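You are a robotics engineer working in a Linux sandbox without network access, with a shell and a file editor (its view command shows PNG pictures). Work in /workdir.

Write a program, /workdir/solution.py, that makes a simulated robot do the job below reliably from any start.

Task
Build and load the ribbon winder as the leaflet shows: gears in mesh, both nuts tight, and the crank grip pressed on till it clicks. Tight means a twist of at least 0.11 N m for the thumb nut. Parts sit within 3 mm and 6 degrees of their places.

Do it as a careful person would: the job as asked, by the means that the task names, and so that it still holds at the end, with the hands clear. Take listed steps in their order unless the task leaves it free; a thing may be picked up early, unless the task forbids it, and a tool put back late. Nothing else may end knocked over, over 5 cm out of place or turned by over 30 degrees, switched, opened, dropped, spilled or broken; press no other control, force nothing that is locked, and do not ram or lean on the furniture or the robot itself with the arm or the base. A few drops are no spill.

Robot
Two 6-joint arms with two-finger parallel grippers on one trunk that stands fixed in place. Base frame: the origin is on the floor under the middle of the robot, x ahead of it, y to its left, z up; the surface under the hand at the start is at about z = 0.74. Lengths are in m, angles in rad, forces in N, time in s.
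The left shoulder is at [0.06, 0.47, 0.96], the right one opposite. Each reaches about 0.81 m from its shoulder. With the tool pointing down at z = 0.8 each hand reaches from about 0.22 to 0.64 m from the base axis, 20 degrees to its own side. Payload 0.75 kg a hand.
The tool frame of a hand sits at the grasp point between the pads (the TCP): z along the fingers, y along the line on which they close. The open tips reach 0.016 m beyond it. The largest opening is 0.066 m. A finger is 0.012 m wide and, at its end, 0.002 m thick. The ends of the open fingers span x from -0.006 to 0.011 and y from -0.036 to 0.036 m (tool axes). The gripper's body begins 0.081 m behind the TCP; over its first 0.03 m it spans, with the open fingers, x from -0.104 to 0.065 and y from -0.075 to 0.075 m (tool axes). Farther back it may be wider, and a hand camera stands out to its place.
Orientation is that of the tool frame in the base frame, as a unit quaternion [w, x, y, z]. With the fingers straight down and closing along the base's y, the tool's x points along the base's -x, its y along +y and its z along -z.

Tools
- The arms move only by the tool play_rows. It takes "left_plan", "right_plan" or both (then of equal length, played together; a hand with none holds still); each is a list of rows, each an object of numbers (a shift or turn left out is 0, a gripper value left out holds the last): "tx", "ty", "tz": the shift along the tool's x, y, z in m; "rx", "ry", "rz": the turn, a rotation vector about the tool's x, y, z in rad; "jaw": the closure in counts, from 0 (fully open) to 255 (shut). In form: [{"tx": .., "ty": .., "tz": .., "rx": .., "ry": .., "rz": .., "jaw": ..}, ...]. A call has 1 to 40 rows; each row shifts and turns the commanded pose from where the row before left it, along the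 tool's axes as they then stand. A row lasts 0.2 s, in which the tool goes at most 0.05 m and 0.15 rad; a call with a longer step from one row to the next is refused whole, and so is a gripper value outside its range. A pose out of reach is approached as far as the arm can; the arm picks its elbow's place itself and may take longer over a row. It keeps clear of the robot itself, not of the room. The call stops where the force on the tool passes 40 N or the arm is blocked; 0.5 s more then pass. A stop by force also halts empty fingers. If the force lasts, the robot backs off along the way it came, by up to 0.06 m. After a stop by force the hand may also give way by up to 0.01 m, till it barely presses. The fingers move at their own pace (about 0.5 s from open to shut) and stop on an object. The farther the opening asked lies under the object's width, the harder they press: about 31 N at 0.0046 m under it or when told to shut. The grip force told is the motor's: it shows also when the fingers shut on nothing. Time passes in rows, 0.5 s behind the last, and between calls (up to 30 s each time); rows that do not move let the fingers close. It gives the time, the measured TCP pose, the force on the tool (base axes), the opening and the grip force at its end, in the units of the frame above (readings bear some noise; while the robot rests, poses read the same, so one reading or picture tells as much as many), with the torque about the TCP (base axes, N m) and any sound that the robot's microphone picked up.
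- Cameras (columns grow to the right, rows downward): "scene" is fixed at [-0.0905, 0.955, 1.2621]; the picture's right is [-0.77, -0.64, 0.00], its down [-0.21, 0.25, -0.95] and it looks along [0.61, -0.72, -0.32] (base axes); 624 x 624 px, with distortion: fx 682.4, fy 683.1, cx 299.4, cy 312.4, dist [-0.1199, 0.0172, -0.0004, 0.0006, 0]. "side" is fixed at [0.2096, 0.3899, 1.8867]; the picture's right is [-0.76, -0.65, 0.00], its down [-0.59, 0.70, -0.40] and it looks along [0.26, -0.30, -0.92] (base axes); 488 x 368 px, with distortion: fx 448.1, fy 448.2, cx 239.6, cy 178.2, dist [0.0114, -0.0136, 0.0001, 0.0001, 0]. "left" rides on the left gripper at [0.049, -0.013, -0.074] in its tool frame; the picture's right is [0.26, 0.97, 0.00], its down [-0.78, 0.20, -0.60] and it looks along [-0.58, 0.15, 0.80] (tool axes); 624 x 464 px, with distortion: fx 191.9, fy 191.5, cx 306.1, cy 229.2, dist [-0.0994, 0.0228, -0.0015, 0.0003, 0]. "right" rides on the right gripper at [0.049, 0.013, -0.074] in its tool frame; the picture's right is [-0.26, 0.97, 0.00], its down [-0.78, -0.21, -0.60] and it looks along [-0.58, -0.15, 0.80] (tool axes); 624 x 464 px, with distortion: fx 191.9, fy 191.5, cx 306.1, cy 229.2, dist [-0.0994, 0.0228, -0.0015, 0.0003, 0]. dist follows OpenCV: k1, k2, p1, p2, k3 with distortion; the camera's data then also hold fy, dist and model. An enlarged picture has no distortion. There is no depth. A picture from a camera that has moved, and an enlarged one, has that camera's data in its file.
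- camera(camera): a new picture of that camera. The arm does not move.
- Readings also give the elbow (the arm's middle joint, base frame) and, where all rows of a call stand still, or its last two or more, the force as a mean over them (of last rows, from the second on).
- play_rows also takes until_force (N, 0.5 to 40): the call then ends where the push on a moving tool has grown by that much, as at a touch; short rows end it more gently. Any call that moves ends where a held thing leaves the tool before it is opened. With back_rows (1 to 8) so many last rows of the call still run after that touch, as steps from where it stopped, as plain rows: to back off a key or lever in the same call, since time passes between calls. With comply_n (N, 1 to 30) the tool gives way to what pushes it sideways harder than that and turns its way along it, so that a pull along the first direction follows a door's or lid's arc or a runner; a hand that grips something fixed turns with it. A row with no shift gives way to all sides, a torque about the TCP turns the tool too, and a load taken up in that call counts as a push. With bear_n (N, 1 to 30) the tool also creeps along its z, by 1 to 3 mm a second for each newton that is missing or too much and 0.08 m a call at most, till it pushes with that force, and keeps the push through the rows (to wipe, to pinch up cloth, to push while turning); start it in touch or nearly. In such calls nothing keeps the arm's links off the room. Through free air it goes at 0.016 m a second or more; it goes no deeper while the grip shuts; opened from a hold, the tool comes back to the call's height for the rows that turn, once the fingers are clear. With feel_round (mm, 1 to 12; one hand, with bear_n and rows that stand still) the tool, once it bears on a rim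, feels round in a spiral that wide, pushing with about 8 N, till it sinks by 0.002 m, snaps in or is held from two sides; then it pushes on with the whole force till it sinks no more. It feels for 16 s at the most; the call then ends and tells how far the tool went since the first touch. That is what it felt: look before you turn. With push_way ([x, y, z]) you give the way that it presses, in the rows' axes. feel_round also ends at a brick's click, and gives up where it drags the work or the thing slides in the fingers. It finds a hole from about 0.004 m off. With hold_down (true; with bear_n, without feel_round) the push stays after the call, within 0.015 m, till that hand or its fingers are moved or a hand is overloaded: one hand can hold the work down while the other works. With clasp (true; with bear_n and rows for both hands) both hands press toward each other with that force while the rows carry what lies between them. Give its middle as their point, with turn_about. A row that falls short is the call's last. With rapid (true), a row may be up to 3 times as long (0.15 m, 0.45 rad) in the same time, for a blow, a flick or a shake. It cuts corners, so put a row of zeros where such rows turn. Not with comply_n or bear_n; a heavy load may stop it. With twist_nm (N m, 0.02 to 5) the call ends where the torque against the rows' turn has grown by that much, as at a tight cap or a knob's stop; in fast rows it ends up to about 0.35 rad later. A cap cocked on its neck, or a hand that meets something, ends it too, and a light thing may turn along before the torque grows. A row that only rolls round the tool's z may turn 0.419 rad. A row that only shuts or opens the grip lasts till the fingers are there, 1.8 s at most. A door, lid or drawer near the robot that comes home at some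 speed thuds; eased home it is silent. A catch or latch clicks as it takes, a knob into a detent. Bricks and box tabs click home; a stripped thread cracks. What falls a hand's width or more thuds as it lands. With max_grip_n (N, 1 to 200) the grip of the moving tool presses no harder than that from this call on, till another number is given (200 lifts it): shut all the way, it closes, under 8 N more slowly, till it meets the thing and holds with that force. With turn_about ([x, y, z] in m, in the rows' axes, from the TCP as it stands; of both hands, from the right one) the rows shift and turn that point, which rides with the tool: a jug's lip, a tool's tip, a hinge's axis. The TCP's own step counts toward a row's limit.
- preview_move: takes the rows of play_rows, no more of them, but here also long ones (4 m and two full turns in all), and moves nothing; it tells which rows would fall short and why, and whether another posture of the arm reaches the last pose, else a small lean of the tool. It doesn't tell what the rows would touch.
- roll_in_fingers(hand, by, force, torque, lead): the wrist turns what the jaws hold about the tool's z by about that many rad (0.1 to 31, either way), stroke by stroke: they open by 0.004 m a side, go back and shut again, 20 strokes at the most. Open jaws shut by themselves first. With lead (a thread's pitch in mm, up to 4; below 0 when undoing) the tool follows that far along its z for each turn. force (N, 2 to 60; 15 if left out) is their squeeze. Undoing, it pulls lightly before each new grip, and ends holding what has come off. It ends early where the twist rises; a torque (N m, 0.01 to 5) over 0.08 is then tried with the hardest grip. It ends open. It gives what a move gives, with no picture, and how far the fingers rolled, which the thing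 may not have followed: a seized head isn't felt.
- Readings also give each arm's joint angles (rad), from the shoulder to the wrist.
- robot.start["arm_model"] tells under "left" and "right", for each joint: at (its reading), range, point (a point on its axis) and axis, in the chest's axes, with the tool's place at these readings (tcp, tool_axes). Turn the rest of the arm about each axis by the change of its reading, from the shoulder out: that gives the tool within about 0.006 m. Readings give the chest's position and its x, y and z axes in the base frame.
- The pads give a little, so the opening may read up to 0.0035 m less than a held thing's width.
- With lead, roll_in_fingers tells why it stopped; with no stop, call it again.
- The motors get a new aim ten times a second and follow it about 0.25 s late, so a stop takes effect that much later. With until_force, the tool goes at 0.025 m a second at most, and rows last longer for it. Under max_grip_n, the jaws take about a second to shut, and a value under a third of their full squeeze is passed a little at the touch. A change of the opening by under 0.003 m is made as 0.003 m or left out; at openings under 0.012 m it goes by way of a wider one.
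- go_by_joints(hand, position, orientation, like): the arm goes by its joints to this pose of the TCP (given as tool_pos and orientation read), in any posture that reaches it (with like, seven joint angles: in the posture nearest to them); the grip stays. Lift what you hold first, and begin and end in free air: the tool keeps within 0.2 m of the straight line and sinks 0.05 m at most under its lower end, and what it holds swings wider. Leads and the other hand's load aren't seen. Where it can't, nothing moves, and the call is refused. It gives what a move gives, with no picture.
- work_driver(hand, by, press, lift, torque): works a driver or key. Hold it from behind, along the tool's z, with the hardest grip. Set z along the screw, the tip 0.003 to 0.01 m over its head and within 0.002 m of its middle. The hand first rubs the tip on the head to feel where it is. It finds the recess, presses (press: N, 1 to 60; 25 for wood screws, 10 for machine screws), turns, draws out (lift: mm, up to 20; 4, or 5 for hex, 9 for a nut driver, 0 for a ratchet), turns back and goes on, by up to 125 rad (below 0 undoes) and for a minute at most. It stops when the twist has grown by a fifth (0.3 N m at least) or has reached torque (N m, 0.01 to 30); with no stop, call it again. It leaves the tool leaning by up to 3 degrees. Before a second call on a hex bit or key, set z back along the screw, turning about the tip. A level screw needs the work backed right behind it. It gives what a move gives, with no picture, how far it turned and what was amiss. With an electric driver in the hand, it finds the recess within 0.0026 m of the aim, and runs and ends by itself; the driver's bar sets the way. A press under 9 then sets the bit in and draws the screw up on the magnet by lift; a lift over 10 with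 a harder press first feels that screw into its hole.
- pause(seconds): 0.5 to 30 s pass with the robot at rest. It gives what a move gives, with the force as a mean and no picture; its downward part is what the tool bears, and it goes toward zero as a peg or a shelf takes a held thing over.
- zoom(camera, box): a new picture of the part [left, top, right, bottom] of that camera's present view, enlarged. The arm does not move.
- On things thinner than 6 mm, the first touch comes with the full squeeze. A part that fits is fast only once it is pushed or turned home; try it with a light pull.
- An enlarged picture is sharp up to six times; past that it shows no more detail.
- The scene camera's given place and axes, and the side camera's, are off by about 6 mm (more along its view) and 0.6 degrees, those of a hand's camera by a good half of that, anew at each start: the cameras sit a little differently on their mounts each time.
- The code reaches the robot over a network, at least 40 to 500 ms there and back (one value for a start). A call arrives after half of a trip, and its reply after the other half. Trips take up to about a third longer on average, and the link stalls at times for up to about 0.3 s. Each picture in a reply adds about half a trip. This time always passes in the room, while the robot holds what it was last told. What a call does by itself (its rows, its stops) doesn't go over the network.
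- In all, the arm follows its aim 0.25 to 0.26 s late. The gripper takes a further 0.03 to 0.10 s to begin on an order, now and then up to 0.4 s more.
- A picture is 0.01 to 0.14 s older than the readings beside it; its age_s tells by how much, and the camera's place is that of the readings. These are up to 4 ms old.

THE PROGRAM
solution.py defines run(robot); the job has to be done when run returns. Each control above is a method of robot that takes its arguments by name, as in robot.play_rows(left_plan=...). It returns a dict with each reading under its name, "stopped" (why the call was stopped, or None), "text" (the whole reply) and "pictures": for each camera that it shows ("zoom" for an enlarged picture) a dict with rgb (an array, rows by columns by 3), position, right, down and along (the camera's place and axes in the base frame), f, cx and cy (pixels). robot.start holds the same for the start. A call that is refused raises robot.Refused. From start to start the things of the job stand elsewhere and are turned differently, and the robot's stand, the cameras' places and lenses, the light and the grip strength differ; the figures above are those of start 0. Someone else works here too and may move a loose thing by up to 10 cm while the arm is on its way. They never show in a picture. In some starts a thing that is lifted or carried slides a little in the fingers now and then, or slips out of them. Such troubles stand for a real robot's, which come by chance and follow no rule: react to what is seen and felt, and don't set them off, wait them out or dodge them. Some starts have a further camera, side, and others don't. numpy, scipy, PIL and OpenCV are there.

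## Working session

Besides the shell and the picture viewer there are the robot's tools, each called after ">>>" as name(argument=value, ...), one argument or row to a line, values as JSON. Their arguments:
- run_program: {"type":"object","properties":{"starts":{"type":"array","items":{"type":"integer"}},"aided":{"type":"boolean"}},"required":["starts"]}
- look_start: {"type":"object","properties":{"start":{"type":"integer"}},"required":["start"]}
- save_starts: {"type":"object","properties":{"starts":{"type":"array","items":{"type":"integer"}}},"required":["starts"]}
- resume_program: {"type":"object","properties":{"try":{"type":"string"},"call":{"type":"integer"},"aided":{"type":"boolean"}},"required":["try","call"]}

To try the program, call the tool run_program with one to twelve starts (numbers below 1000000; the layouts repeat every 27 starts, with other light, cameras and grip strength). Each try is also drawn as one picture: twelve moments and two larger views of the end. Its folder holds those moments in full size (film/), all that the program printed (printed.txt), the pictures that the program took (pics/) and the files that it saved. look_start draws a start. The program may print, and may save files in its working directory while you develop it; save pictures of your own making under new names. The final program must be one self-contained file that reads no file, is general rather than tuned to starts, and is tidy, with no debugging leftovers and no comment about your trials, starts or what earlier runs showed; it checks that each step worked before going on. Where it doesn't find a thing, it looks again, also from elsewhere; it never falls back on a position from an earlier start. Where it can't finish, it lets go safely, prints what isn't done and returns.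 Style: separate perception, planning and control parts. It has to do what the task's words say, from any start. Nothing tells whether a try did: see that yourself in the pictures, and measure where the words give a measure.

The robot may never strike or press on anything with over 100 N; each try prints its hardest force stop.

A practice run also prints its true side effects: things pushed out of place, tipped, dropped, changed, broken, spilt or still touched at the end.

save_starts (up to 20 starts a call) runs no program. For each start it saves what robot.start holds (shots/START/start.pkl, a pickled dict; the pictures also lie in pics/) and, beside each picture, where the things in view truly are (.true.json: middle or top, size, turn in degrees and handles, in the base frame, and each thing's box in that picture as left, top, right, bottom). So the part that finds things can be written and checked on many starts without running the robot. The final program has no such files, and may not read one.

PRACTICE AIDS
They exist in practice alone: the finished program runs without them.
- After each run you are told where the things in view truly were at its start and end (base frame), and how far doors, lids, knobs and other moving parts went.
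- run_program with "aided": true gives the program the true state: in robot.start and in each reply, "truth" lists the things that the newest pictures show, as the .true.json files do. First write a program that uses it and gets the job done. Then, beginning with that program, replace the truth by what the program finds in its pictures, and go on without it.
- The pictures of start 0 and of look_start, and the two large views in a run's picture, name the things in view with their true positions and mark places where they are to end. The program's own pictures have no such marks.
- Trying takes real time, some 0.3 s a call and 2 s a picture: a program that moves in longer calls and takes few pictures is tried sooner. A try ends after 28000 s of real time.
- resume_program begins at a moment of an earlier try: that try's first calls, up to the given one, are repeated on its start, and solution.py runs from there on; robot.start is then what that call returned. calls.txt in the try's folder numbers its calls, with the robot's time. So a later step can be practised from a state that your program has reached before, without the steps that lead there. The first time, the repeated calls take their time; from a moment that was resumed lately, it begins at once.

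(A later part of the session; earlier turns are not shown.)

```bash
cd /workdir; cat src/25_scene.py src/30_view.py src/35_calib.py
```

```text
MAP_AREA = ((0.0, 0.92), (-0.8, 0.8))
SEARCH_AREA = ((0.17, 0.8), (-0.62, 0.58))
NEAR_EDGE = 0.19
MAP_STEP = 1.5 * MM
MAP_CORNER = np.array(MAP_AREA)[:, 0]


def ground_grid(height, step, area):
    xs, ys = (np.arange(low, high, step) for low, high in area)
    return np.dstack([*np.meshgrid(xs, ys, indexing="ij"), np.full((len(xs), len(ys)), height)])


def disc(radius, step):
    return cv2.getStructuringElement(cv2.MORPH_ELLIPSE, (2 * round(radius / step) + 1,) * 2)


class Relief:
    """The height of what stands on the table, at each place."""

    def __init__(self, table):
        self.heights = np.full(np.int32(np.ptp(MAP_AREA, axis=1) / MAP_STEP), table, np.float32)

    def cells(self, points):
        cells = np.clip(np.rint((points[..., :2] - MAP_CORNER) / MAP_STEP), 0, np.array(self.heights.shape) - 1)
        return cells[..., 0].astype(int), cells[..., 1].astype(int)

    def add_slab(self, pose, size):
        corners = apply(pose, np.array(rectangle(*size)[:4]) * MM)
        cv2.fillConvexPoly(self.heights, np.int32(self.cells(corners))[::-1].T.copy(), float(corners[:, 2].mean()))

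    def add_points(self, points):
        np.maximum.at(self.heights, self.cells(points), points[:, 2])

    def under(self, points):
        return self.heights[self.cells(points)]

    def resting(self, shape, pose):
        """The pose, let down or lifted till the shape rests on the relief."""
        points = apply(pose, shape.skin)
        return raised(pose, np.percentile(self.under(points) - points[:, 2], 99))

    def bears(self, shape, pose):
        """Whether the shape would stay as it is when let down on the relief."""
        points = apply(self.resting(shape, pose), shape.skin)
        feet = points[points[:, 2] - self.under(points) < 1.5 * MM, :2]
        return cv2.pointPolygonTest(cv2.convexHull(np.float32(feet / MM)), points[:, :2].mean(0) / MM, True) > -3


class Scene:
    """What is known of the things on the table."""

    def __init__(self, boards, base):
        self.boards, self.base = boards, base
        self.table = boards[0][2, 3]
        self.parts = make_kit()

    def holds(self, points):
        """Which points lie in the kit's part of the table, short of the leaflet and the other goods."""
        xs, ys = np.array([board[:2, 3] for board in self.boards]).T
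        return ((points[..., 0] > NEAR_EDGE + 0.02) & (points[..., 0] < xs.max() + 0.135)
                & (points[..., 1] > ys.min() - 0.27) & (points[..., 1] < ys.max() + 0.25))

    def bodies(self, without=()):
        """Shape and pose of the base and of each part whose place is known."""
        return [(BASE, self.base)] + [(part.shape, part.pose) for part in self.parts
                                      if part.pose is not None and part not in without]

    def ground(self):
        relief = Relief(self.table)
        relief.add_slab(self.base, PLATE_SIZE)
        for board in self.boards:
            relief.add_slab(board, BOARD_SIZE)
        return relief

    def relief(self, without=()):
        relief = self.ground()
        for shape, pose in self.bodies(without):
            relief.add_points(apply(pose, shape.skin))
        return relief

    def seat(self, part):
        """The pose that the part is to have on the base."""
        x, _, height = np.array(part.post) * MM
        place = np.array([x, 0, height])
        if part.shape is GRIP:
            place += rz(yaw_of(inv(self.base) @ self.parts[0].pose)) @ (PIN_X * MM, 0, 0)
        return self.base @ shift(*place)

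    def height(self, part):
        """How high the part is over its seat."""
        return (inv(self.seat(part)) @ part.pose)[2, 3]

    def is_seated(self, part):
        return part.mounted and self.height(part) < 2.5 * MM

    def move_base(self, pose):
        for part in self.parts:
            if part.mounted:
                part.pose = pose @ inv(self.base) @ part.pose
        self.base = pose

# ======================================================================================
# Perception: pictures and edges
# ======================================================================================

class View:
    """A picture from a hand's camera, with the readings of the moment."""

    def __init__(self, picture, model, reply):
        self.model, self.reply = model, reply
        self.gap = reply[model.side + "_finger_gap"]
        self.image = cv2.GaussianBlur(picture["rgb"].astype(np.float32), (0, 0), 0.6)
        self.size = np.array(self.image.shape[1::-1])
        self.focal = np.array([picture["f"], picture.get("fy", picture["f"])])
        self.centre = np.array([picture["cx"], picture["cy"]]) - 0.5
        self.distortion = np.array(picture.get("dist", np.zeros(5)), float)
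        self.finger_depth = None
        self.update()

    def update(self):
        """Takes over the arm's present calibration."""
        self.tool = self.model.true_pose(self.reply)
        self.pose = self.tool @ self.model.mount
        self.eye = self.pose[:3, 3]

    def project(self, points):
        local = (points - self.eye) @ self.pose[:3, :3]
        flat = local[..., :2] / np.maximum(local[..., 2:], np.maximum(1e-4, norm(local)[..., None] / 3))
        x, y = flat[..., 0], flat[..., 1]
        k1, k2, p1, p2, k3 = self.distortion
        r2 = x * x + y * y
        gain = 1 + r2 * (k1 + r2 * (k2 + r2 * k3))
        return np.stack([x * gain + 2 * p1 * x * y + p2 * (r2 + 2 * x * x),
                         y * gain + 2 * p2 * x * y + p1 * (r2 + 2 * y * y)], -1) * self.focal + self.centre

    def rays(self, pixels):
        """Unit rays through the pixels, in the camera's axes."""
        flat = ((pixels - self.centre) / self.focal).reshape(-1, 1, 2)
        flat = cv2.undistortPointsIter(flat, np.eye(3), self.distortion, None, None, (3, 12, 1e-5))[:, 0]
        return unit(np.c_[flat, np.ones(len(flat))]).reshape(*pixels.shape[:-1], 3)

    def sample(self, pixels, image=None, mode=cv2.INTER_LINEAR):
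        image = self.image if image is None else image
        grid = pixels.reshape(len(pixels), -1, 2).astype(np.float32)
        values = cv2.remap(image, grid, None, mode, borderMode=cv2.BORDER_REPLICATE)
        return values.reshape(pixels.shape[:-1] + image.shape[2:])

    def clear(self, pixels, distance):
        """Which pixels lie in the picture with no finger nearer than the distance."""
        if self.finger_depth is None:
            mount = self.model.mount
            grid = np.dstack(np.meshgrid(*(np.arange(0.0, size + 2, 3) for size in self.size)))
            rays = self.rays(grid) @ mount[:3, :3].T
            depth = np.min([hull.entry(mount[:3, 3], rays, 0.5 * MM) for hull in finger_hulls(self.gap)], 0)
            depth[rays[..., 2] < -0.05] = 0
            self.finger_depth = cv2.erode(np.minimum(depth, 9).astype(np.float32), np.ones((3, 3)))
        inside = np.all((pixels > 2) & (pixels < self.size - 3), -1)
        return inside & (self.sample(pixels / 3, self.finger_depth, cv2.INTER_NEAREST) > distance)

    def sees(self, points):
        return self.clear(self.project(points), norm(points - self.eye))

    def tints(self):
        """Per pixel: the logarithms of green over red and of blue over red, and the brightness."""
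        logs = np.log(self.image + 4)
        return np.dstack([logs[..., 1:] - logs[..., :1] - self.model.tint, self.image.max(2)]).astype(np.float32)

    def paint(self, colour):
        """A picture of how much each pixel has of a part's colour."""
        green, blue, bright = self.tints().transpose(2, 0, 1)
        return {"red": lambda: ramp(green, -0.5, -0.8),
                "yellow": lambda: ramp(green - blue, 0.45, 0.9) * ramp(green, -0.6, -0.45),
                "blue": lambda: ramp(blue - green, 0.2, 0.4) * ramp(blue, 0.4, 0.7),
                "white": lambda: 2 * np.log(self.image[..., 2] + 20),
                "black": lambda: -np.log(bright + 10)}[colour]()

    def uncovered(self, bodies):
        """A picture that is zero where the bodies show, and one elsewhere."""
        mask = np.ones(self.image.shape[:2], np.float32)
        for shape, pose in bodies:
            for radius, bottom, top, x, y in shape.solids:
                rims = np.vstack([circle(16) * (radius + 1.5 * MM) + [x, y, z] for z in (bottom, top + MM)])
                if (apply(inv(self.pose) @ pose, rims)[:, 2] > 0).all():
                    cv2.fillConvexPoly(mask, cv2.convexHull(np.int32(self.project(apply(pose, rims)))), 0)
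        return mask

    def gradients(self):
        soft = cv2.GaussianBlur(np.sqrt(self.image), (0, 0), np.clip(self.focal[0] / 400, 0.6, 2.5))
        return [cv2.Sobel(soft, cv2.CV_32F, *order, scale=np.clip(self.focal[0] / 400, 1, 2.5))
                for order in ((1, 0), (0, 1))]


@dataclass
class Matches:
    """Edge points of a model against the edges found beside them in one picture."""
    rows: np.ndarray       # pixels that each point moves across its edge, per twist of the model
    misses: np.ndarray     # pixels from each point to the edge found
    weights: np.ndarray    # zero where no edge was found
    pixels: np.ndarray

    def normal_equations(self, tolerance):
        weights = self.weights / (1 + (self.misses / tolerance) ** 2) / tolerance ** 2
        return self.rows.T @ (self.rows * weights[:, None]), self.rows.T @ (weights * self.misses)

    def support(self, tolerance):
        """How many of the points lie on an edge."""
        return np.sum(self.weights * np.exp(-0.5 * (self.misses / tolerance) ** 2))


def shown_edges(view, shape, pose, others=(), behind_fingers=True):
    """The model's edge points that the view shows: places, pixels and edge normals in the picture."""
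    points, tangents = shape.edges(apply(inv(pose), view.eye))
    points, tangents = apply(pose, points), tangents @ pose[:3, :3].T
    pixels = view.project(points)
    along = view.project(points + 0.1 * MM * tangents) - pixels
    keep = np.ones(len(points), bool)
    if behind_fingers and len(points):
        keep = view.clear(pixels, norm(points - view.eye) + 3 * MM)
    for other, place in others:
        keep &= ~other.hides(apply(inv(place), points), apply(inv(place), view.eye), 0.7 * MM)
    return points[keep], pixels[keep], unit(along[keep] @ [[0, 1], [-1, 0]])


def match_edges(view, shape, pose, reach, others=(), region=None, behind_fingers=True):
    """Looks across each shown edge point, so many pixels either way, for the best edge.

    With a region (a picture of values from 0 to 1) only its border counts.
    """
    points, pixels, normals = shown_edges(view, shape, pose, others, behind_fingers)
    if not len(points):
        return Matches(np.zeros((0, 6)), np.zeros(0), np.zeros(0), pixels)
    step = 0.5 if reach < 8 else 1.0
    offsets = np.arange(-reach - 2, reach + 2.01, step)
    line = pixels[:, None] + normals[:, None] * offsets[:, None]
    colours = view.sample(line)
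    strength = norm(ndimage.gaussian_filter1d(colours, 0.6 / step, 1, order=1, mode="nearest")) / step
    contrast = strength / (2 * np.sqrt(colours.mean(2) + 8))
    merit = np.sqrt(contrast) * np.exp(-0.5 * (offsets / (0.7 * reach)) ** 2)
    merit[:, 1:-1] *= (strength[:, 1:-1] >= strength[:, :-2]) & (strength[:, 1:-1] >= strength[:, 2:])
    merit[:, abs(offsets) > reach] = 0
    if behind_fingers:
        merit *= view.clear(line, norm(points - view.eye)[:, None] + 3 * MM)
    if region is not None:
        drop = view.sample(line - 2 * normals[:, None], region) - view.sample(line + 2 * normals[:, None], region)
        merit *= drop ** 2 * (drop > 0.3)
    index, best = np.arange(len(points)), np.clip(merit.argmax(1), 1, len(offsets) - 2)
    before, peak, after = (strength[index, best + side] for side in (-1, 0, 1))
    misses = offsets[best] + step * np.clip((after - before) / (2 * (2 * peak - before - after) + 1e-6), -1, 1)
    weights = (merit[index, best] > 0) * np.clip((contrast[index, best] - 0.1) / 0.4, 0, 1)
    moved = view.project(points[:, None] + 0.1 * MM * np.eye(3)) - pixels[:, None]
    slopes = np.einsum("nij,nj->ni", moved, normals) / (0.1 * MM)
    return Matches(np.c_[np.cross(points - pose[:3, 3], slopes), slopes], misses, weights, pixels)


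# ======================================================================================
# Perception: calibration of the arms on the fingers, the two boards and the base plate
# ======================================================================================

TABLE_GUESS = 0.74
WORK_AREA = ((0.2, 0.76), (-0.58, 0.52))
WOOD_TINT = np.array([-0.15, -0.41])
ERROR_SPREAD = np.r_[np.array([1, 1, 1, 3, 3, 5]) * DEG, [0.35 * DEG] * 3, np.array([4, 3, 6]) * MM]
READING_SPREAD = np.r_[[0.05 * DEG] * 3, [0.25 * MM] * 3]


def balance_white(model, views):
    """Finds the camera's colour cast from the wood, which fills most of the work area."""
    grid = ground_grid(TABLE_GUESS, 0.01, ((0.24, 0.42), (-0.5, 0.5)))
    model.tint = np.zeros(2)
    wood = np.vstack([view.sample(view.project(grid), view.tints())[view.sees(grid)] for view in views])
    unclipped = wood[:, 2] <= max(245, np.percentile(wood[:, 2], 20))
    model.tint = np.median(wood[unclipped, :2], 0) - WOOD_TINT


def surface_regions(view):
    """Pictures of how much each pixel looks like the grey boards and like the teal plate."""
    green, blue, bright = view.tints().transpose(2, 0, 1)
    teal = ramp(green, 0.15, 0.3) * ramp(blue - green, 0.3, 0.2)
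    return {BOARD: ramp(blue, -0.26, -0.14) * ramp(green, 0.25, 0.12) * ramp(bright, 55, 80), PLATE: teal}


def finger_outline(gap):
    paths = []
    for sign in (1, -1):
        tip, near, far = (finger_ridges(back, gap, sign) / MM for back in (0, 0.022, 0.03))
        trim = np.array([0.6, 0, 0])
        paths += [path[::sign] for path in ([near[2], tip[2]], [tip[1] - trim, tip[0] + trim], [tip[0], far[0]])]
    return Shape(paths=paths, step=1.0)


def mount_rows(view, point):
    """The twist about the point that the camera gets from each error of its mount."""
    axes = view.tool[:3, :3]
    return np.block([[axes, np.zeros((3, 3))], [np.cross(axes.T, point - view.eye).T, axes]])


def finger_equations(view, reach):
    """Normal equations for the camera's mount, from the outline of the open fingers."""
    bright = view.image.max(2)
    _, labels = cv2.connectedComponents((bright > 0.6 * np.median(bright[:40])).astype(np.uint8), connectivity=4)
    fingers = (labels != 1 + np.bincount(labels[:40].ravel())[1:].argmax()).astype(np.float32)
    matches = match_edges(view, finger_outline(view.gap), view.tool, reach, region=fingers, behind_fingers=False)
    matrix, vector = matches.normal_equations(max(0.4, reach / 4))
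    rows = -mount_rows(view, view.tool[:3, 3])
    return rows.T @ matrix @ rows, rows.T @ vector, matches.support(1.0) / len(matches.misses)


def calibrate_mount(view):
    """Fits the camera's mount to a picture of the open fingers; True if it fits."""
    prior = np.diag(ERROR_SPREAD[6:] ** -2)
    for reach in (60, 50, 40, 25, 15, 8, 5, 3, 3, 3):
        matrix, vector, share = finger_equations(view, reach)
        view.model.errors[6:] += np.linalg.solve(matrix + prior, vector - prior @ view.model.errors[6:])
        view.update()
    return share > 0.7


def guess_slab(views, regions, shape, size, yaws, side=0):
    """The rough pose of a board or of the plate, from where the views show its colour."""
    step = 0.005
    grid = ground_grid(TABLE_GUESS + size[2] * MM, step, WORK_AREA)
    votes, total = np.zeros((2,) + grid.shape[:2])
    for view, region in zip(views, regions):
        weight = view.sees(grid) / norm(grid - view.eye) ** 3
        votes += weight * view.sample(view.project(grid), region[shape])
        total += weight
    evidence = ((2 * votes - total) / (total + 1e-6)).astype(np.float32)
    offsets = ground_grid(0, step, ((-0.2, 0.2 + step / 2),) * 2)
    best = []
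    for yaw in yaws:
        inside = np.all(abs(offsets @ rz(yaw))[..., :2] < np.array(size[:2]) * MM / 2, -1)
        score = cv2.filter2D(evidence, -1, inside.astype(np.float32), borderType=cv2.BORDER_CONSTANT) / inside.sum()
        score[grid[..., 1] * side < 0] = -1
        best.append((score.max(), yaw, *grid.reshape(-1, 3)[score.argmax(), :2]))
    _, yaw, x, y = max(best)
    return frame(rz(yaw), (x, y, TABLE_GUESS))


def loosened(matrix, vector, spread):
    """Normal equations of a twist that is itself uncertain by the spread."""
    gain = np.linalg.inv(np.eye(6) + matrix * spread ** 2)
    return gain @ matrix, gain @ vector


def calibrate_arms(models, finger_views, views):
    """Fits both arms' errors and the poses of the boards and the plate to the survey.

    Gives these poses (gear board, spool board, plate), each with its origin on the table.
    """
    regions = [surface_regions(view) for view in views]
    shapes = (BOARD, BOARD, PLATE)
    poses = [guess_slab(views, regions, BOARD, BOARD_SIZE, np.arange(-24, 25, 4) * DEG, side) for side in (-1, 1)]
    poses.append(guess_slab(views, regions, PLATE, PLATE_SIZE, np.arange(0, 180, 6) * DEG))
    first = {model: 12 * index for index, model in enumerate(models)}
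    spread = np.r_[ERROR_SPREAD, ERROR_SPREAD, [0.5, 0.1, 0.1] * 3, 0.01]
    for reach in (30, 30, 25, 20, 15, 10, 7, 5, 3, 3, 2, 2):
        matrix = np.diag(spread ** -2.0)
        vector = -matrix @ np.r_[models[0].errors, models[1].errors, np.zeros(9), poses[0][2, 3] - TABLE_GUESS]
        for view in finger_views:
            part = slice(first[view.model] + 6, first[view.model] + 12)
            own_matrix, own_vector, _ = finger_equations(view, 3)
            matrix[part, part] += own_matrix
            vector[part] += own_vector
        found = dict.fromkeys(models, 0)
        for (view, region), (index, pose) in itertools.product(zip(views, regions), enumerate(poses)):
            matches = match_edges(view, shapes[index], pose, reach, region=region[shapes[index]])
            found[view.model] += matches.support(0.7)
            model, origin = view.model, pose[:3, 3]
            rows = np.zeros((6, 34))
            rows[:, first[model]:first[model] + 12] = -np.c_[
                model.screws(model.read_joints(view.reply) + model.offsets, origin), mount_rows(view, origin)]
            rows[[2, 3, 4, 5], [24 + 3 * index, 25 + 3 * index, 26 + 3 * index, 33]] = 1
            own_matrix, own_vector = loosened(*matches.normal_equations(max(0.4, reach / 4)), READING_SPREAD)
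            matrix += rows.T @ own_matrix @ rows
            vector += rows.T @ own_vector
        change = np.linalg.solve(matrix, vector)
        for model in models:
            model.errors += change[first[model]:first[model] + 12]
        poses = [twisted(pose, np.r_[0, 0, change[24 + 3 * index:27 + 3 * index], change[33]])
                 for index, pose in enumerate(poses)]
        for view in finger_views + views:
            view.update()
    if min(found.values()) < 200:
        raise Trouble("the arms could not be calibrated on the boards")
    return poses
```

```bash
cd /workdir; cat src/40_fit.py
```

```text
# ======================================================================================
# Perception: poses of things
# ======================================================================================

def spread_of(turn=0.0, lean=0.0, side=0.0, height=0.0):
    """How far a pose may be off, in degrees and millimetres, as a twist in base axes."""
    return np.maximum([lean * DEG, lean * DEG, turn * DEG, side * MM, side * MM, height * MM], 1e-7)


def pixels_per_metre(view, pose):
    return view.focal[0] / norm(pose[:3, 3] - view.eye)


def refine(views, shape, guess, spread, reaches, others=(), regions=None):
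    """Fits a pose to the edges in the views, looking so many millimetres round the model each time."""
    pose = guess
    for reach in reaches:
        matrix = np.diag(spread ** -2.0)
        vector = matrix @ twist_between(pose, guess)
        for view, region in zip(views, regions or itertools.repeat(None)):
            pixels = max(1.5, reach * MM * pixels_per_metre(view, pose))
            matches = match_edges(view, shape, pose, pixels, others, region)
            own_matrix, own_vector = matches.normal_equations(max(0.6, pixels / 3))
            matrix, vector = matrix + own_matrix / 3, vector + own_vector / 3
        pose = twisted(pose, np.linalg.solve(matrix, vector))
    return pose


def edge_count(views, shape, pose, others=()):
    """How many of the model's edge points lie on edges, and how many should."""
    found = shown = 0
    for view in views:
        pixels = max(0.6, 0.25 * MM * pixels_per_metre(view, pose))
        matches = match_edges(view, shape, pose, 3 * pixels, others)
        found, shown = found + matches.support(pixels), shown + len(matches.misses)
    return found, shown


def slide(views, shape, pose, radius, others=(), step=MM):
    """The pose moved over the table to where the most edges agree with it, and that agreement."""
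    offsets = ground_grid(0, step, ((-radius, radius + step / 2),) * 2).reshape(-1, 3)
    merit = np.zeros(len(offsets))
    for view in views:
        points, _, normals = shown_edges(view, shape, pose, others)
        if len(points):
            pixels = view.project(points + offsets[:, None])
            across = sum(view.sample(pixels, gradient) * normal[:, None]
                         for gradient, normal in zip(view.gradients, normals.T))
            merit += (np.minimum(norm(across) / 3, 1) - 0.35).sum(1)
    return shift(*offsets[merit.argmax()]) @ pose, merit.max()


def colour_spots(views, scene, part, count):
    """The likeliest places of a part's colour that no known thing accounts for, each with its strength."""
    step, (radius, height) = 0.003, np.array(part.blob) * MM
    grid = ground_grid(0, step, SEARCH_AREA)
    grid[..., 2] = scene.ground().under(grid) + height
    total, weights = np.zeros((2,) + grid.shape[:2], np.float32)
    for view in views:
        pixels, distance, paint = view.project(grid), norm(grid - view.eye), view.paint(part.colour)
        weight = view.clear(pixels, distance) * view.sample(pixels, view.uncovered(scene.bodies([part])))
        weight = weight * (view.eye[2] - grid[..., 2]).clip(0) ** 2 / distance ** 4
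        total += weight * view.sample(pixels, paint)
        weights += weight
    seen = np.float32(weights > 0.5)
    mean = seen * total / (weights + 1e-9)
    inner, outer = (disc(size, step).astype(np.float32) for size in (radius, 0.006))
    around = cv2.filter2D(mean, -1, outer) / (cv2.filter2D(seen, -1, outer) + 1e-3)
    around[cv2.filter2D(seen, -1, outer) < 3] = np.nan
    ring = [np.roll(around, cell, (0, 1)) for cell in np.rint(circle(12)[:, :2] * (radius + 0.012) / step).astype(int)]
    level = np.sort(np.nan_to_num(ring, nan=-9), 0)[-4]
    cover = cv2.filter2D(seen, -1, inner)
    strength = (cv2.filter2D(mean, -1, inner) - level * cover) / inner.sum() * (level > -9) * (cover > 0.5 * inner.sum())
    strength *= scene.holds(grid)
    spots = []
    for _ in range(count):
        best = np.unravel_index(strength.argmax(), strength.shape)
        spots.append((grid[best], strength[best]))
        strength[norm(grid[..., :2] - grid[best][:2]) < 1.5 * radius + 0.005] = 0
    return spots


def nearest_views(views, point, count):
    shown = [view for view in views if view.sees(point[None])[0]]
    return sorted(shown, key=lambda view: norm(point - view.eye) / view.focal[0])[:count]


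def attitudes(leans, spacing):
    """Turns of a part that lean its axis by each of the angles to all sides; all in degrees."""
    return [rz(yaw) @ ry(lean * DEG) for lean in leans
            for yaw in np.linspace(0, 2 * np.pi, max(1, round(360 * np.sin(lean * DEG) / spacing)), endpoint=False)]


def usual_attitudes(part):
    return attitudes([0, 89] if part.shape is GRIP else [0], 12)


def turned_to_pin(views, gear, others=()):
    """The large gear's pose, turned about its axis till the pin's edges agree with those on the gear's smooth face."""
    merits = []
    turns = [gear @ frame(rz(angle)) for angle in np.arange(0, 360, 2) * DEG]
    for pose in turns:
        merits.append(0)
        for view in views:
            points, pixels, normals = shown_edges(view, PIN, pose @ shift(PIN_X * MM, 0, 0), [(HUB, gear), *others])
            local, eye = apply(inv(gear), points), apply(inv(gear), view.eye)
            behind = norm((local + (local - eye) * (local[:, 2:] - 8 * MM) / (eye[2] - local[:, 2:]))[:, :2])
            on_face = behind < 25.5 * MM
            if on_face.any():
                across = sum(view.sample(pixels[on_face], gradient) * normal[:, None]
                             for gradient, normal in zip(view.gradients, normals[on_face].T))
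                merits[-1] += (np.minimum(norm(across) / 1.5, 1) - 0.45).sum()
    return turns[np.argmax(merits)]


def fit_part(views, scene, part, centre, radius, turns, loose=False):
    """The best resting pose of the part near the centre, and the share of its edges that are seen.

    A loose fit lets the part lean freely, also on other things.
    """
    ground = scene.relief([part]) if loose else scene.ground()
    others = [body for body in scene.bodies([part]) if norm(body[1][:3, 3] - centre) < 0.2]
    regions = [view.paint(part.colour) for view in views] if part.shape is GRIP else None
    guesses = [ground.resting(part.shape, frame(turn, centre - turn @ part.middle)) for turn in turns]
    slid = [slide(views, part.shape, guess, radius, others, max(MM, radius / 5)) for guess in guesses]
    fits = []
    for pose, _ in slid[:1] + sorted(slid[1:], key=lambda result: -result[1])[:8 if loose else 3]:
        level = spread_of(10, 2 if part.shape is GRIP else 0.3, 4, 1)
        for spread in [spread_of(15, 15, 4, 2), spread_of(5, 5, 3, 0.5)] if loose else [level]:
            reaches = np.geomspace(6, 0.5, 9) if regions else np.geomspace(2.5, 0.45, 6)
            pose = refine(views, part.shape, ground.resting(part.shape, pose), spread, reaches, others, regions)
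        found, shown = edge_count(views, part.shape, pose, others)
        if loose and not ground.bears(part.shape, pose):
            found *= 0.7
        fits.append((found - 0.35 * shown, found / (shown + 10), pose))
    _, share, pose = max(fits, key=lambda fit: fit[0])
    return turned_to_pin(views, pose, others) if part.shape is LARGE_GEAR else pose, share


def find_part(views, scene, part):
    """Searches the views for a part; gives its rough pose, or None."""
    best = (0.55, None)
    for spot, strength in colour_spots(views, scene, part, 4):
        near = nearest_views(views, spot, 3)
        if near and strength > 0.04:
            pose, share = fit_part(near, scene, part, spot, 0.008, usual_attitudes(part))
            best = max(best, (min(strength, 0.35) + share, pose), key=lambda found: found[0])
            if share > 0.55:
                break
    return best[1]


def read_scene(views, boards, plate):
    """The scene with the base turned the right way and with each part that the views show."""
    turned = (plate @ frame(rz(yaw)) for yaw in (0, np.pi))
    scene = Scene(boards, max(turned, key=lambda pose: edge_count(views, BASE, pose)[0]))
    for part in sorted(scene.parts, key=lambda part: -part.blob[0]):
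        part.pose = find_part(views, scene, part)
    return scene


def examine(views, scene, part):
    """The part's exact pose from close pictures of its supposed place; None if it isn't there."""
    if part.mounted:
        pose, share = fit_on_post(views[0], scene, part)
        return pose if share > 0.35 else None
    known = [part.pose[:3, :3]]
    pose, share = fit_part(views, scene, part, part.centre, 0.009, known * (part.shape is GRIP) + usual_attitudes(part))
    if share < 0.6:
        leans = (0, 25, 50, 70, 90) + (110, 180) * (part.shape not in (CORE, ROLL))
        turns = known + attitudes(leans, 20 if part.shape is GRIP else 35)
        other, better = fit_part(views, scene, part, part.centre, 0.01, turns, loose=True)
        if better > share + 0.06:
            pose, share = other, better
    note("examine", part.name, round(share, 2), pose)
    return pose if share > 0.42 else None


def fit_held(view, part, held):
    """The pose of a held part in the tool's frame, and the share of its edges that are seen."""
    shape = squashed_core(view.gap, held[1]) if part.shape is CORE else part.shape

    def fitted(guess, reach):
        spread = spread_of(1, 1.5 * reach, reach, 0.7 * reach)
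        pose = refine([view], shape, view.tool @ guess, spread, np.geomspace(reach, 0.4, 7))
        found, shown = edge_count([view], shape, pose)
        return inv(view.tool) @ pose, found / (shown + 10)

    first = fitted(held, 1.5)
    if first[1] > 0.55:
        return first
    down, pivot = -UP @ view.tool[:3, :3], shift(*PINCH)
    slid = [shift(*(down * drop * MM)) @ pivot @ frame(ry(turn * DEG)) @ inv(pivot) @ held
            for drop in (-3, 0, 3, 6, 10, 14) for turn in (0, -12, 12, -25, 25)]
    best = max((fitted(guess, 3) for guess in slid), key=lambda fit: fit[1])
    return best if best[1] > first[1] + 0.05 else first


def fit_on_post(view, scene, part):
    """The pose of a part that is somewhere on its post, and the share of its edges that are seen."""
    seat, others = scene.seat(part), [body for body in scene.bodies([part]) if body[0] is not BASE]
    guesses = [slide([view], part.shape, raised(seat, height), 0.4 * MM, others, 0.4 * MM)
               for height in np.arange(-2 * MM, part.rise + 2 * MM, MM)]
    pose = refine([view], part.shape, max(guesses, key=lambda guess: guess[1])[0], spread_of(0, 1, 0.1, 2),
                  np.geomspace(1.2, 0.4, 5), others)
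    found, shown = edge_count([view], part.shape, pose, others)
    return turned_to_pin([view], pose) if part.shape is LARGE_GEAR else pose, found / (shown + 10)


def fit_pin(views, scene, gear):
    """The pose of the mounted large gear, turned exactly as its pin shows."""
    others = [body for body in scene.bodies([gear]) if body[0] is not BASE]
    return turned_to_pin(views, gear.pose, others)


def fit_base(views, scene, guess):
    """The base's pose near a guess, and the share of its edges that are seen."""
    shape, others = BASE, []
    for part in scene.parts:
        if part.mounted and part.shape in (LARGE_GEAR, SMALL_GEAR, SPINDLE, FLANGE):
            shape = shape.joined(part.shape, inv(scene.base) @ part.pose)
        elif part.pose is not None and norm(part.centre - guess[:3, 3]) < 0.3:
            others.append((part.shape, guess @ inv(scene.base) @ part.pose if part.mounted else part.pose))
    fits = []
    for start in (guess, slide(views, shape, guess, 0.008, others)[0]):
        pose = refine(views, shape, start, spread_of(1.5, 0.3, 2.5, 1.5), np.geomspace(2.5, 0.4, 8), others)
        found, shown = edge_count(views, shape, pose, others)
        fits.append((pose, found / (shown + 10)))
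    return max(fits, key=lambda fit: fit[1])


def find_base(views, scene):
    """Like fit_base, for a base that may have been moved or turned a good way."""
    regions = [surface_regions(view) for view in views]
    level = frame(rz(yaw_of(scene.base)), (*scene.base[:2, 3], scene.table))
    guesses = [level @ frame(rz(turn * DEG)) for turn in (0, -20, 20)]
    anywhere = guess_slab(views, regions, PLATE, PLATE_SIZE, np.arange(0, 180, 6) * DEG)
    anywhere[2, 3] = scene.table
    fits = []
    for guess in guesses + [anywhere, anywhere @ frame(rz(np.pi))]:
        guess = refine(views, PLATE, guess, spread_of(20, 0, 30, 0), np.geomspace(25, 1.5, 9),
                       regions=[region[PLATE] for region in regions])
        fits.append(fit_base(views, scene, guess))
    return max(fits, key=lambda fit: fit[1])
```

```bash
cd /workdir; cat src/50_plan.py
```

```text
# ======================================================================================
# Planning
# ======================================================================================

MARGINS = (0.012, 0.006, 0.003, 0.0015)
OPENING = 0.016
RELEASE = 0.008
UPRIGHT_REACH = 0.565
TRUNK_FRONT = 0.165
SPINS = [frame(rz(angle)) for angle in np.arange(-180, 180, 12) * DEG]


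def hand_pose(point, yaw, tilt=0.0):
    """The tool with its fingertips about the point, tilted outward along the heading."""
    axes = rz(yaw) @ ry(np.pi - tilt)
    return frame(axes, np.asarray(point) - axes @ PINCH)


def between(start, end, share):
    return twisted(start, twist_between(start, end) * share)


@functools.cache
def gripper_skin(millimetres):
    """Points all over the gripper at that opening, in the tool frame."""
    fingers = [hull.skin(step) for hull, step in zip(finger_hulls(millimetres * MM), (1.5 * MM, 4 * MM) * 2)]
    return np.vstack(fingers + [hull.skin(5 * MM) for hull in BODY_HULLS]).astype(np.float32)


class Room:
    """Tells how near a pose brings the gripper, coming from above, to what a relief holds."""

    def __init__(self, relief, margins=MARGINS):
        self.relief, self.top = relief, relief.heights.max()
        self.grown = {margin: cv2.dilate(relief.heights, disc(margin, MAP_STEP)) for margin in margins}

    def clearance(self, pose, gap, load=np.zeros((0, 3)), headroom=1.2 * MM):
        points = apply(pose, np.vstack([gripper_skin(round(min(gap, FULL_GAP) / MM)), load]))
        points = points[points[:, 2] < self.top + headroom]
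        cells = self.relief.cells(points)
        return next((margin for margin, heights in self.grown.items()
                     if (points[:, 2] > heights[cells] + headroom).all()), 0)


def strain(model, pose, lift=0.07):
    """How awkward the arm's posture is at the pose and above it; infinite where it can't get there."""
    if apply(pose, BODY_HULLS[0].corners)[:, 0].min() < TRUNK_FRONT:
        return np.inf
    worst = 0
    for height in (0, lift):
        q = model.inverse(raised(pose, height))
        if q is None or (abs(q - JOINT_RANGE.mean(1)) > np.ptp(JOINT_RANGE, axis=1) / 2 - 0.08).any() or q[4] < 0.15:
            return np.inf
        worst = max(worst, 8 * max(0, 0.95 - q[2]) ** 2 + 0.15 * q[5] ** 2 + 0.5 * q[3] ** 2 + 4 * max(0, 0.5 - q[4]))
    return worst


def pose_cost(model, room, pose, gap, own=None):
    """The cost of having the open gripper at the pose: posture, tilt and nearness to things."""
    tilt = np.arccos(np.clip(-pose[2, 2], -1, 1))
    if tilt > 56 * DEG or abs(pose[2, 1]) > 0.5:
        return np.inf
    cost = strain(model, pose) + tilt ** 2 + 8 * pose[2, 1] ** 2
    if cost == np.inf or own and not (own.clearance(pose, gap) and own.clearance(pose, gap - OPENING + RELEASE)):
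        return np.inf
    clearance = room.clearance(pose, gap)
    return cost + 0.005 / clearance if clearance else np.inf


@dataclass
class Move:
    """How one arm takes a part and puts it somewhere."""
    cost: float
    side: str
    width: float
    take: np.ndarray       # the tool's poses
    put: np.ndarray
    goal: np.ndarray       # the part's pose when it is put


def grasps(part, coaxial):
    """Ways to pinch a part, each as the tool's pose in the part's frame and the width pinched."""
    width, height = np.array(part.pinch) * MM
    if coaxial:
        return [(hand_pose((-PINCH[0], 0, height - 1.5 * MM), 0), width)]
    tilts = range(0, 51, 10) if lean_of(part.pose) < 10 * DEG else range(-140, 141, 10)
    if part.shape is not GRIP:
        return [(hand_pose(height * UP, 0, tilt * DEG) @ shift(0, 0, 1.5 * MM), width) for tilt in tilts]
    depths = np.interp(np.abs(np.abs(tilts) - 90), (0, 20, 50), (4.8, 3.7, 2.4)) * MM
    across = frame(rot((np.pi / 2, 0, 0)), part.middle)
    return ([(hand_pose(height * UP, 0, tilt * DEG) @ shift(0, 0, depth), width) for tilt, depth in zip(tilts, depths)]
            + [(across @ hand_pose(-3 * MM * UP, yaw), 2 * part.middle[2]) for yaw in (0, np.pi)])


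def cheapest_put(model, room, grasp, gap, goals):
    """The cost and the part's pose for the best of the goals, each a pose with a cost of its own."""
    return min(((extra + pose_cost(model, room, goal @ spin @ grasp, gap), goal @ spin)
                for goal, extra in goals for spin in SPINS), key=lambda put: put[0], default=(np.inf, None))


def plan_move(scene, models, part, goals, coaxial=False):
    """The cheapest way to bring a part to one of the goals."""
    room, alone = Room(scene.relief([part])), Relief(0)
    alone.add_points(apply(part.pose, part.shape.skin))
    own = Room(alone, MARGINS[-1:])
    moves = []
    for model, (grasp, width) in itertools.product(models, grasps(part, coaxial)):
        gap = width + OPENING
        takes = [part.pose @ spin @ grasp for spin in SPINS]
        costs = [pose_cost(model, room, take, gap, own) for take in takes]
        if goals and min(costs) < min((move.cost for move in moves), default=np.inf):
            cost, goal = cheapest_put(model, room, grasp, gap, goals)
            moves.append(Move(min(costs) + cost, model.side, width, takes[np.argmin(costs)], goal @ grasp, goal))
    return min((move for move in moves if move.cost < np.inf), key=lambda move: move.cost, default=None)


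def plan_put(scene, model, part, held, width, goals):
    """The tool's pose and the part's for bringing a part that is already held to one of the goals."""
    cost, goal = cheapest_put(model, Room(scene.relief([part])), inv(held), width + OPENING, goals)
    if cost == np.inf:
        raise Trouble(f"the {part.name} cannot be put down as it is held")
    return goal @ inv(held), goal


def aligned(tool, held, goal):
    """The tool's pose, changed as little as can be, that puts the held part's origin and axis at the goal's."""
    axes = tool[:3, :3] @ held[:3, :3]
    return frame(turn_onto(axes[:, 2], goal[:3, 2]) @ axes, goal[:3, 3]) @ inv(held)


def plan_look(scene, models, point):
    """An arm and a pose of its tool from which its camera sees the point well."""
    room = Room(scene.relief())
    options = [(model, hand_pose(point + height * UP, bearing(point - model.shoulder), tilt * DEG) @ shift(0, 0, -back))
               for model in models for height in (0.03, 0.06) for tilt in (0, 15, 30, 45) for back in (0.01, 0.05)]
    costs = [pose_cost(model, room, pose, FULL_GAP) + 20 * norm(pose[:3, 3] - point) for model, pose in options]
    if min(costs) == np.inf:
        raise Trouble("a thing lies out of reach")
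    model, pose = options[np.argmin(costs)]
    return model.side, pose


def staging_spots(scene, models, part, keep_out):
    """A few free, flat places, each with a cost for how unhandy it is for the right arm."""
    ground, patch = scene.ground(), disc(0.045, MAP_STEP)
    rough = cv2.dilate(scene.relief([part]).heights, patch) - cv2.erode(ground.heights, patch)
    spots = ground_grid(0, 0.015, ((0.3, 0.6), (-0.5, 0.45))).reshape(-1, 3)
    spots[:, 2] = ground.under(spots)
    spots = spots[(rough[ground.cells(spots)] < MM) & scene.holds(spots) & ~plate_covers(scene.base, spots, 0.05)]
    spots = spots[~keep_out(spots, 0.05)]
    away = norm((spots - models[0].shoulder)[:, :2])
    costs = 8 * abs(away - 0.47) + 30 * np.maximum(away - 0.53, 0) + 2 * norm((spots - scene.base[:3, 3])[:, :2])
    chosen = []
    for index in np.argsort(costs):
        if all(norm(spots[index] - other) > 0.1 for other, _ in chosen):
            chosen.append((spots[index], costs[index]))
    return chosen


def lying_goals(scene, models, part, spot):
    """Ways to lay the crank grip at the spot, each with the cost of then taking it so that it can be stood up."""
    room, goals = Room(scene.relief([part])), []
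    for yaw in np.arange(0, 360, 30) * DEG:
        goal = frame(rz(yaw) @ ry(89 * DEG), spot + 7 * MM * UP) @ shift(*-part.middle)
        takes = [goal @ hand_pose(part.pinch[1] * MM * UP, spin, tilt * DEG) for spin in (0, np.pi) for tilt in (-40, 50)]
        goals.append((goal, min(pose_cost(model, room, take, 0.03) for model in models for take in takes)))
    return [goal for goal in goals if goal[1] < np.inf]


def plan_staging(scene, models, part, keep_out):
    """A move that stands the part upright near the robot or, failing that, lays the crank grip out for it."""
    spots = staging_spots(scene, models, part, keep_out)
    for some in (spots[:3], spots[3:]):
        move = plan_move(scene, models, part, [(shift(*spot), cost) for spot, cost in some])
        if move is None and part.shape is GRIP:
            move = plan_move(scene, models, part, [(goal, cost + then) for spot, cost in some[:3]
                                                   for goal, then in lying_goals(scene, models, part, spot)])
        if move:
            return move
    return None


def plate_covers(pose, points, margin):
    local = apply(inv(pose), points)[..., :2]
    return norm(np.maximum(abs(local) - np.array(PLATE_SIZE[:2]) * MM / 2, 0)) < margin


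def base_in_reach(models, base, slack=0.0):
    """Whether the right hand reaches both studs from straight above, and the left its posts at a slant."""
    posts = apply(base, np.array([[x, 0, 0] for x in (CRANK_X, SPINDLE_X, SUPPLY_X)]) * MM)
    right, left = (norm((posts - model.shoulder)[:, :2]) for model in models)
    return right[:2].max() < UPRIGHT_REACH - 0.01 + slack and left[1:].max() < 0.68 + slack


def plan_drag(scene, models):
    """Poses of the base along the way to where the hands reach its posts, clear of the boards."""
    rims = np.vstack([apply(board, BOARD.points) for board in scene.boards])
    corners = np.array(rectangle(*PLATE_SIZE)) * MM
    start, ways = scene.base, []
    for x, y in ground_grid(0, 0.01, ((0.27, 0.46), (-0.16, 0.08))).reshape(-1, 3)[:, :2]:
        end = frame(start[:3, :3], (x, y, start[2, 3]))
        if base_in_reach(models, end) and apply(end, corners)[:, 0].min() > NEAR_EDGE + 0.02:
            for bend in (0, 0.5, 1):
                knee = frame(start[:3, :3], start[:3, 3] + (bend * (x - start[0, 3]), 0, 0))
                way = [between(a, b, share) for a, b in ((start, knee), (knee, end)) for share in (0.25, 0.5, 0.75, 1)]
                tight = sum(plate_covers(pose, rims, margin).any() / margin
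                            for pose in way[1:] if pose[0, 3] < start[0, 3] - 0.01 for margin in (0.002, 0.012, 0.03))
                ways.append((norm(end[:3, 3] - start[:3, 3]) + 0.01 * bend + 0.0003 * tight, way))
    if not ways:
        raise Trouble("there is no place for the base within reach")
    return min(ways, key=lambda way: way[0])[1]


def plan_towing_grasp(scene, models):
    """The arm and the tool's pose for pulling the base by its tall shaft, as low as can be."""
    room = Room(scene.relief())
    shaft = apply(scene.base, (SPINDLE_X * MM, 0, 0))
    options = []
    for model, height, turn, tilt in itertools.product(models, (36, 44, 52, 62), range(-30, 31, 10), range(0, 51, 5)):
        heading = bearing(shaft - model.shoulder) + turn * DEG
        pose = hand_pose(shaft + height * MM * UP, heading, tilt * DEG) @ shift(0, 0, 8 * MM)
        options.append((pose_cost(model, room, pose, 0.024) + height / 15 + (turn / 30) ** 2, model.side, pose))
    cost, side, pose = min(options, key=lambda option: option[0])
    if cost == np.inf:
        raise Trouble("the base is out of reach")
    return side, pose


def towing_pose(model, grasp, start, base):
    """The tool's pose, from its grasp of the base at the start, when the base has come to a new pose."""
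    shaft = (SPINDLE_X * MM, 0, 0)
    turn = bearing(apply(base, shaft) - model.shoulder) - bearing(apply(start, shaft) - model.shoulder)
    return shift(*apply(base, shaft)[:2], 0) @ frame(rz(turn)) @ shift(*-apply(start, shaft)[:2], 0) @ grasp


def eased(count):
    """Shares of a way for so many rows at full speed, with a gentle start and end."""
    steps = np.r_[0.4, np.ones(max(0, count - 1)), 0.5, 0.2] if count > 1 else np.array([0.7, 0.3])
    return np.cumsum(steps) / steps.sum()


def joints_for(model, pose):
    q = model.inverse(pose)
    if q is None:
        raise Trouble(f"the {model.side} arm cannot reach that far")
    return q


def joints_toward(model, pose):
    """Joint angles for the pose or, where the arm would be all but stretched, for one nearer the shoulder."""
    wrist = pose[:3, 3] - HAND * pose[:3, 2] - model.shoulder
    excess = norm(wrist[:2]) - np.sqrt(0.6035 ** 2 - wrist[2] ** 2)
    return joints_for(model, shift(*(-max(0, excess) * unit(wrist[:2])), 0) @ pose)


def straight_path(model, start, end, step):
    """Joint angles, row by row, that take the tool straight from one pose to another."""
    whole = twist_between(start, end)
    count = int(max(norm(whole[3:]) / step, norm(whole[:3]) / (5 * step))) + 1
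    return [joints_toward(model, between(start, end, share)) for share in eased(count)]


def swing_path(model, start, end):
    """Joint angles, row by row, that turn evenly while the fingertips change their height evenly."""
    first, last = joints_toward(model, start), joints_toward(model, end)
    heights = apply(start, PINCH)[2], apply(end, PINCH)[2]
    rough = [model.forward(q) for q in np.linspace(first, last, 9)]
    lengths = sum(norm(twist_between(a, b).reshape(2, 3)) for a, b in itertools.pairwise(rough))
    path = []
    for share in eased(int(max(lengths / [0.12, 0.035])) + 1):
        q = first + (last - first) * share
        passed = model.forward(q)
        level = joints_toward(model, raised(passed, np.interp(share, (0, 1), heights) - apply(passed, PINCH)[2]))
        path.append(q if abs(level - q).max() > 0.5 else level)
    return path


def plan_travel(model, room, start, end, gap, load=np.zeros((0, 3))):
    """A path up from one pose, across as low as is safe, and down to another."""
    tips = apply(start, PINCH)[2], apply(end, PINCH)[2]
    for level in min(tips) + np.arange(0, 0.2, 0.015):
        up, over = (raised(pose, max(0, level - tip)) for pose, tip in zip((start, end), tips))
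        across = swing_path(model, up, over)
        poses = [model.forward(q) for a, b in itertools.pairwise(across) for q in (a, (a + b) / 2)]
        if all(room.clearance(pose, gap, load, 0.012) == MARGINS[0] for pose in poses):
            return ((straight_path(model, start, up, 0.015) if level > tips[0] else []) + across
                    + (straight_path(model, over, end, 0.015) if level > tips[1] else []))
    raise Trouble("there is no free way for the arm")
```

```bash
cd /workdir; cat src/60_control.py
```

```text
# ======================================================================================
# Control
# ======================================================================================

ROW_SHIFT, ROW_TURN = 0.048, 0.145
LEAD_LIMIT = np.array([0.2, 0.2, 0.2, 0.07, 0.07, 0.04])
JOINT_STIFFNESS = np.array([140, 250, 220, 200, 400, 200])
JOINT_DRAG = np.array([0.003, 0.02, 0.005, 0.004, 0.005, 0.005])


class Link:
    """The robot, with its newest readings."""

    def __init__(self, robot):
        self.robot, self.reply = robot, robot.start
        self.heard = ""

    def call(self, name, **arguments):
        try:
            reply = getattr(self.robot, name)(**arguments)
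        except self.robot.Refused as refusal:
            raise Trouble(f"{name} was refused: {refusal}") from None
        if "time_s" in reply:
            self.reply = reply
            self.heard += str(reply.get("heard", ""))
        return reply


class Arm:
    """Moves one arm to true poses.

    Each joint trails its command by a sag and, against its motion, by a drag. Both are added to the
    command, and both are learnt from where the joint comes to rest.
    """

    def __init__(self, link, side):
        self.link, self.side = link, side
        self.model = ArmModel(side, link.reply)
        self.lens = link.reply["pictures"][side]
        self.command = self.model.read_pose(link.reply)
        self.lag = np.c_[np.zeros(6), JOINT_DRAG]
        self.doubt = np.array([np.diag([drag, 0.3 * drag]) ** 2 for drag in JOINT_DRAG])

    @property
    def pose(self):
        return self.model.true_pose(self.link.reply)

    @property
    def joints(self):
        return self.model.inverse(self.model.read_pose(self.link.reply)) + self.model.offsets

    @property
    def gap(self):
        return self.link.reply[self.side + "_finger_gap"]

    @property
    def force(self):
        return np.array(self.link.reply[self.side + "_wrist_force"])

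    @property
    def twist(self):
        """The torque against a roll in the tightening sense."""
        return -np.array(self.link.reply[self.side + "_ft_torque"]) @ self.pose[:3, 2]

    def send(self, rows, **options):
        """Plays the rows; gives the reason if they were stopped."""
        for first in range(0, len(rows), 40):
            reply = self.link.call("play_rows", **{self.side + "_plan": rows[first:first + 40]}, **options)
            stopped = reply["stopped"] or ("the pose was out of reach" if "out of reach" in reply["text"] else None)
            if stopped:
                self.resync()
                return stopped
        return None

    def play(self, commands):
        """Sends commanded poses as rows; gives the reason if they were stopped."""
        rows = []
        for target in commands:
            start, whole = self.command, twist_between(self.command, target)
            count = int(max(norm(whole[:3]) / ROW_TURN, norm(whole[3:]) / ROW_SHIFT)) + 1
            for share in np.arange(1, count + 1) / count:
                pose = between(start, target, share)
                step = inv(self.command) @ pose
                values = np.r_[step[:3, 3], rotvec(step[:3, :3])].tolist()
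                rows.append(dict(zip(("tx", "ty", "tz", "rx", "ry", "rz"), values)))
                self.command = pose
        return self.send(rows)

    def resync(self):
        """Takes up the command anew after the robot has changed it by itself."""
        self.command = self.model.read_pose(self.link.reply)
        self.doubt[:, 0, 0] += JOINT_DRAG ** 2

    def follow(self, path, free=True):
        """Follows true joint angles. In free air the arm learns from where it ends."""
        start = self.joints
        steps = np.diff(np.vstack([start, *path]), axis=0)
        way, commands = np.zeros(6), []
        for q, step in zip(path, steps):
            way = np.where(abs(step) > 5e-5, np.sign(step), way)
            commands.append(q - self.model.offsets + self.lag[:, 0] + self.lag[:, 1] * way)
        commands += [commands[-1], commands[-1] - self.lag[:, 1] * way]
        stopped = self.play([self.model.forward(q) for q in commands])
        if stopped:
            raise Trouble(f"the {self.side} arm stopped: {stopped}")
        if free:
            self.learn(start, path[-1], way)

    def learn(self, start, aim, way):
        travel = norm(aim[:3] - start[:3]) + 0.3 * norm(aim[3:] - start[3:])
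        for joint, (miss, moved) in enumerate(zip(aim - self.joints, self.joints - start)):
            drag, doubt = JOINT_DRAG[joint], self.doubt[joint]
            doubt += np.diag([0.05 + travel, 0.02 + 0.2 * travel]) ** 2 * drag ** 2 / 4
            if abs(moved) > 0.001 or abs(miss) > 0.001:
                row = np.array([1, way[joint]])
                gain = doubt @ row / (row @ doubt @ row + 0.002 ** 2)
                self.lag[joint] += gain * miss
                self.lag[joint, 1] = np.clip(self.lag[joint, 1], 0.3 * drag, 2 * drag)
                doubt -= np.outer(gain, row @ doubt)

    def line(self, pose, step=0.015, free=True):
        """Goes straight to the pose, so far in each row."""
        self.follow(straight_path(self.model, self.pose, pose, step), free)

    def swing(self, pose):
        self.follow(swing_path(self.model, self.pose, pose))

    def settle(self, pose, point=PINCH, within=0.7 * MM, tries=4):
        """Corrects till the point of the tool stands where the pose has it, most closely sideways."""
        for _ in range(tries):
            miss = apply(pose, point) - apply(self.pose, point)
            if norm(miss * [1, 1, 0.3]) < within:
                return
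            self.line(pose, 0.005)

    def lower(self, pose, give):
        """Goes down to the pose, aiming up to so much deeper where it lags; gives how far above it it ends."""
        extra = 0
        while True:
            self.line(raised(pose, -extra), 0.004, free=False)
            left = (apply(self.pose, PINCH) - apply(pose, PINCH))[2]
            if left < 0.8 * MM or extra >= give:
                return left
            extra = min(give, extra + max(left, 2 * MM))

    def haul(self, way):
        """Pulls what the fingers hold along the poses, aiming further ahead the more the tool lags."""
        poses = [between(a, b, share) for a, b in itertools.pairwise([self.pose, *way]) for share in np.linspace(0, 1, 20)]
        places, lead = np.array([pose[:2, 3] for pose in poses]), np.zeros(6)
        lengths = np.r_[0, np.cumsum(norm(np.diff(places, axis=0)))]
        for _ in range(40):
            done = lengths[norm(places - self.pose[:2, 3]).argmin()]
            if done > lengths[-1] - 0.005:
                break
            aim = poses[np.searchsorted(lengths, min(done + 0.02, lengths[-1]))]
            command = twisted(self.model.forward(joints_toward(self.model, aim) - self.model.offsets + self.lag[:, 0]), lead)
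            stopped = self.play([between(self.command, command, share) for share in (0.25, 0.5, 0.75, 1)])
            lead = np.clip(lead + 0.5 * twist_between(self.pose, aim), -LEAD_LIMIT, LEAD_LIMIT)
            if stopped or self.gap < 2 * MM:
                break
        self.line(self.pose, free=False)

    def feel(self):
        """Bears lightly on a rim and feels round for the hole."""
        if not self.send([{}] * 2, bear_n=1.5, feel_round=5, push_way=(-UP @ self.pose[:3, :3]).tolist()):
            self.resync()

    def wiggle(self, pose, point, turn):
        """Aims at the pose while circling round it and turning to and fro about an upright line through the point."""
        q = joints_toward(self.model, pose)
        aim = self.model.forward(q - self.model.offsets + self.lag[:, 0] + self.lag[:, 1] * np.sign(q - self.joints))
        self.play([shift(*(point + 3.5 * MM * way)) @ frame(rz(turn * way[1])) @ shift(*-point) @ aim
                   for way in circle(12)] + [aim])
        self.line(pose, free=False)

    def press(self, pose, force, sway):
        """Pushes straight down from the pose, spiralling out by the sway and back, and eases off again."""
        q = joints_toward(self.model, pose)
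        effort = -force * self.model.screws(q, apply(pose, PINCH))[5]
        level = q - self.model.offsets + self.lag[:, 0]
        bearing_down = level + effort / JOINT_STIFFNESS + self.lag[:, 1] * np.tanh(effort) * (0, 1, 0, 0, 0, 0)
        rise = [self.model.forward(level + (bearing_down - level) * share) for share in (0.4, 0.7, 1)]
        spiral = np.tile(circle(8), (3, 1)) * sway * np.sin(np.linspace(0.3, np.pi, 24))[:, None]
        stopped = self.play(rise + [shift(*way) @ rise[-1] for way in spiral])
        note("press", force, twist_between(pose, self.pose), self.force, self.link.heard)
        if not stopped:
            self.play([self.model.forward(level)])

    def roll(self, angle, step=0.41, **options):
        """Rolls the tool about its own axis; gives the reason if it was stopped."""
        count = int(abs(angle) / step) + 1
        self.command = self.command @ frame(rz(angle))
        return self.send([{"rz": float(angle / count)}] * count, **options)

    def jaws(self, gap, squeeze=FULL_SQUEEZE):
        """Opens the fingers to the gap; at zero they shut on what is between them."""
        self.send([{"jaw": round(255 * (1 - float(np.clip(gap / FULL_GAP, 0, 1))))}], max_grip_n=squeeze)

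    def look(self):
        return View(self.link.call("camera", camera=self.side)["pictures"][self.side], self.model, self.link.reply)

    def zoom(self, box):
        reply = self.link.call("zoom", camera=self.side, box=[int(side) for side in box])
        return View(reply["pictures"]["zoom"], self.model, self.link.reply)

    def zoom_on(self, points):
        """An enlarged picture that takes in all the points."""
        whole = View(self.lens, self.model, self.link.reply)
        pixels = np.clip(whole.project(points), 0, whole.size)
        half = np.clip(np.ptp(pixels, axis=0) / whole.size, 1 / 6, 1).max() * whole.size / 2
        middle = np.clip((pixels.min(0) + pixels.max(0)) / 2, half, whole.size - half)
        return self.zoom(np.r_[middle - half, middle + half])
```

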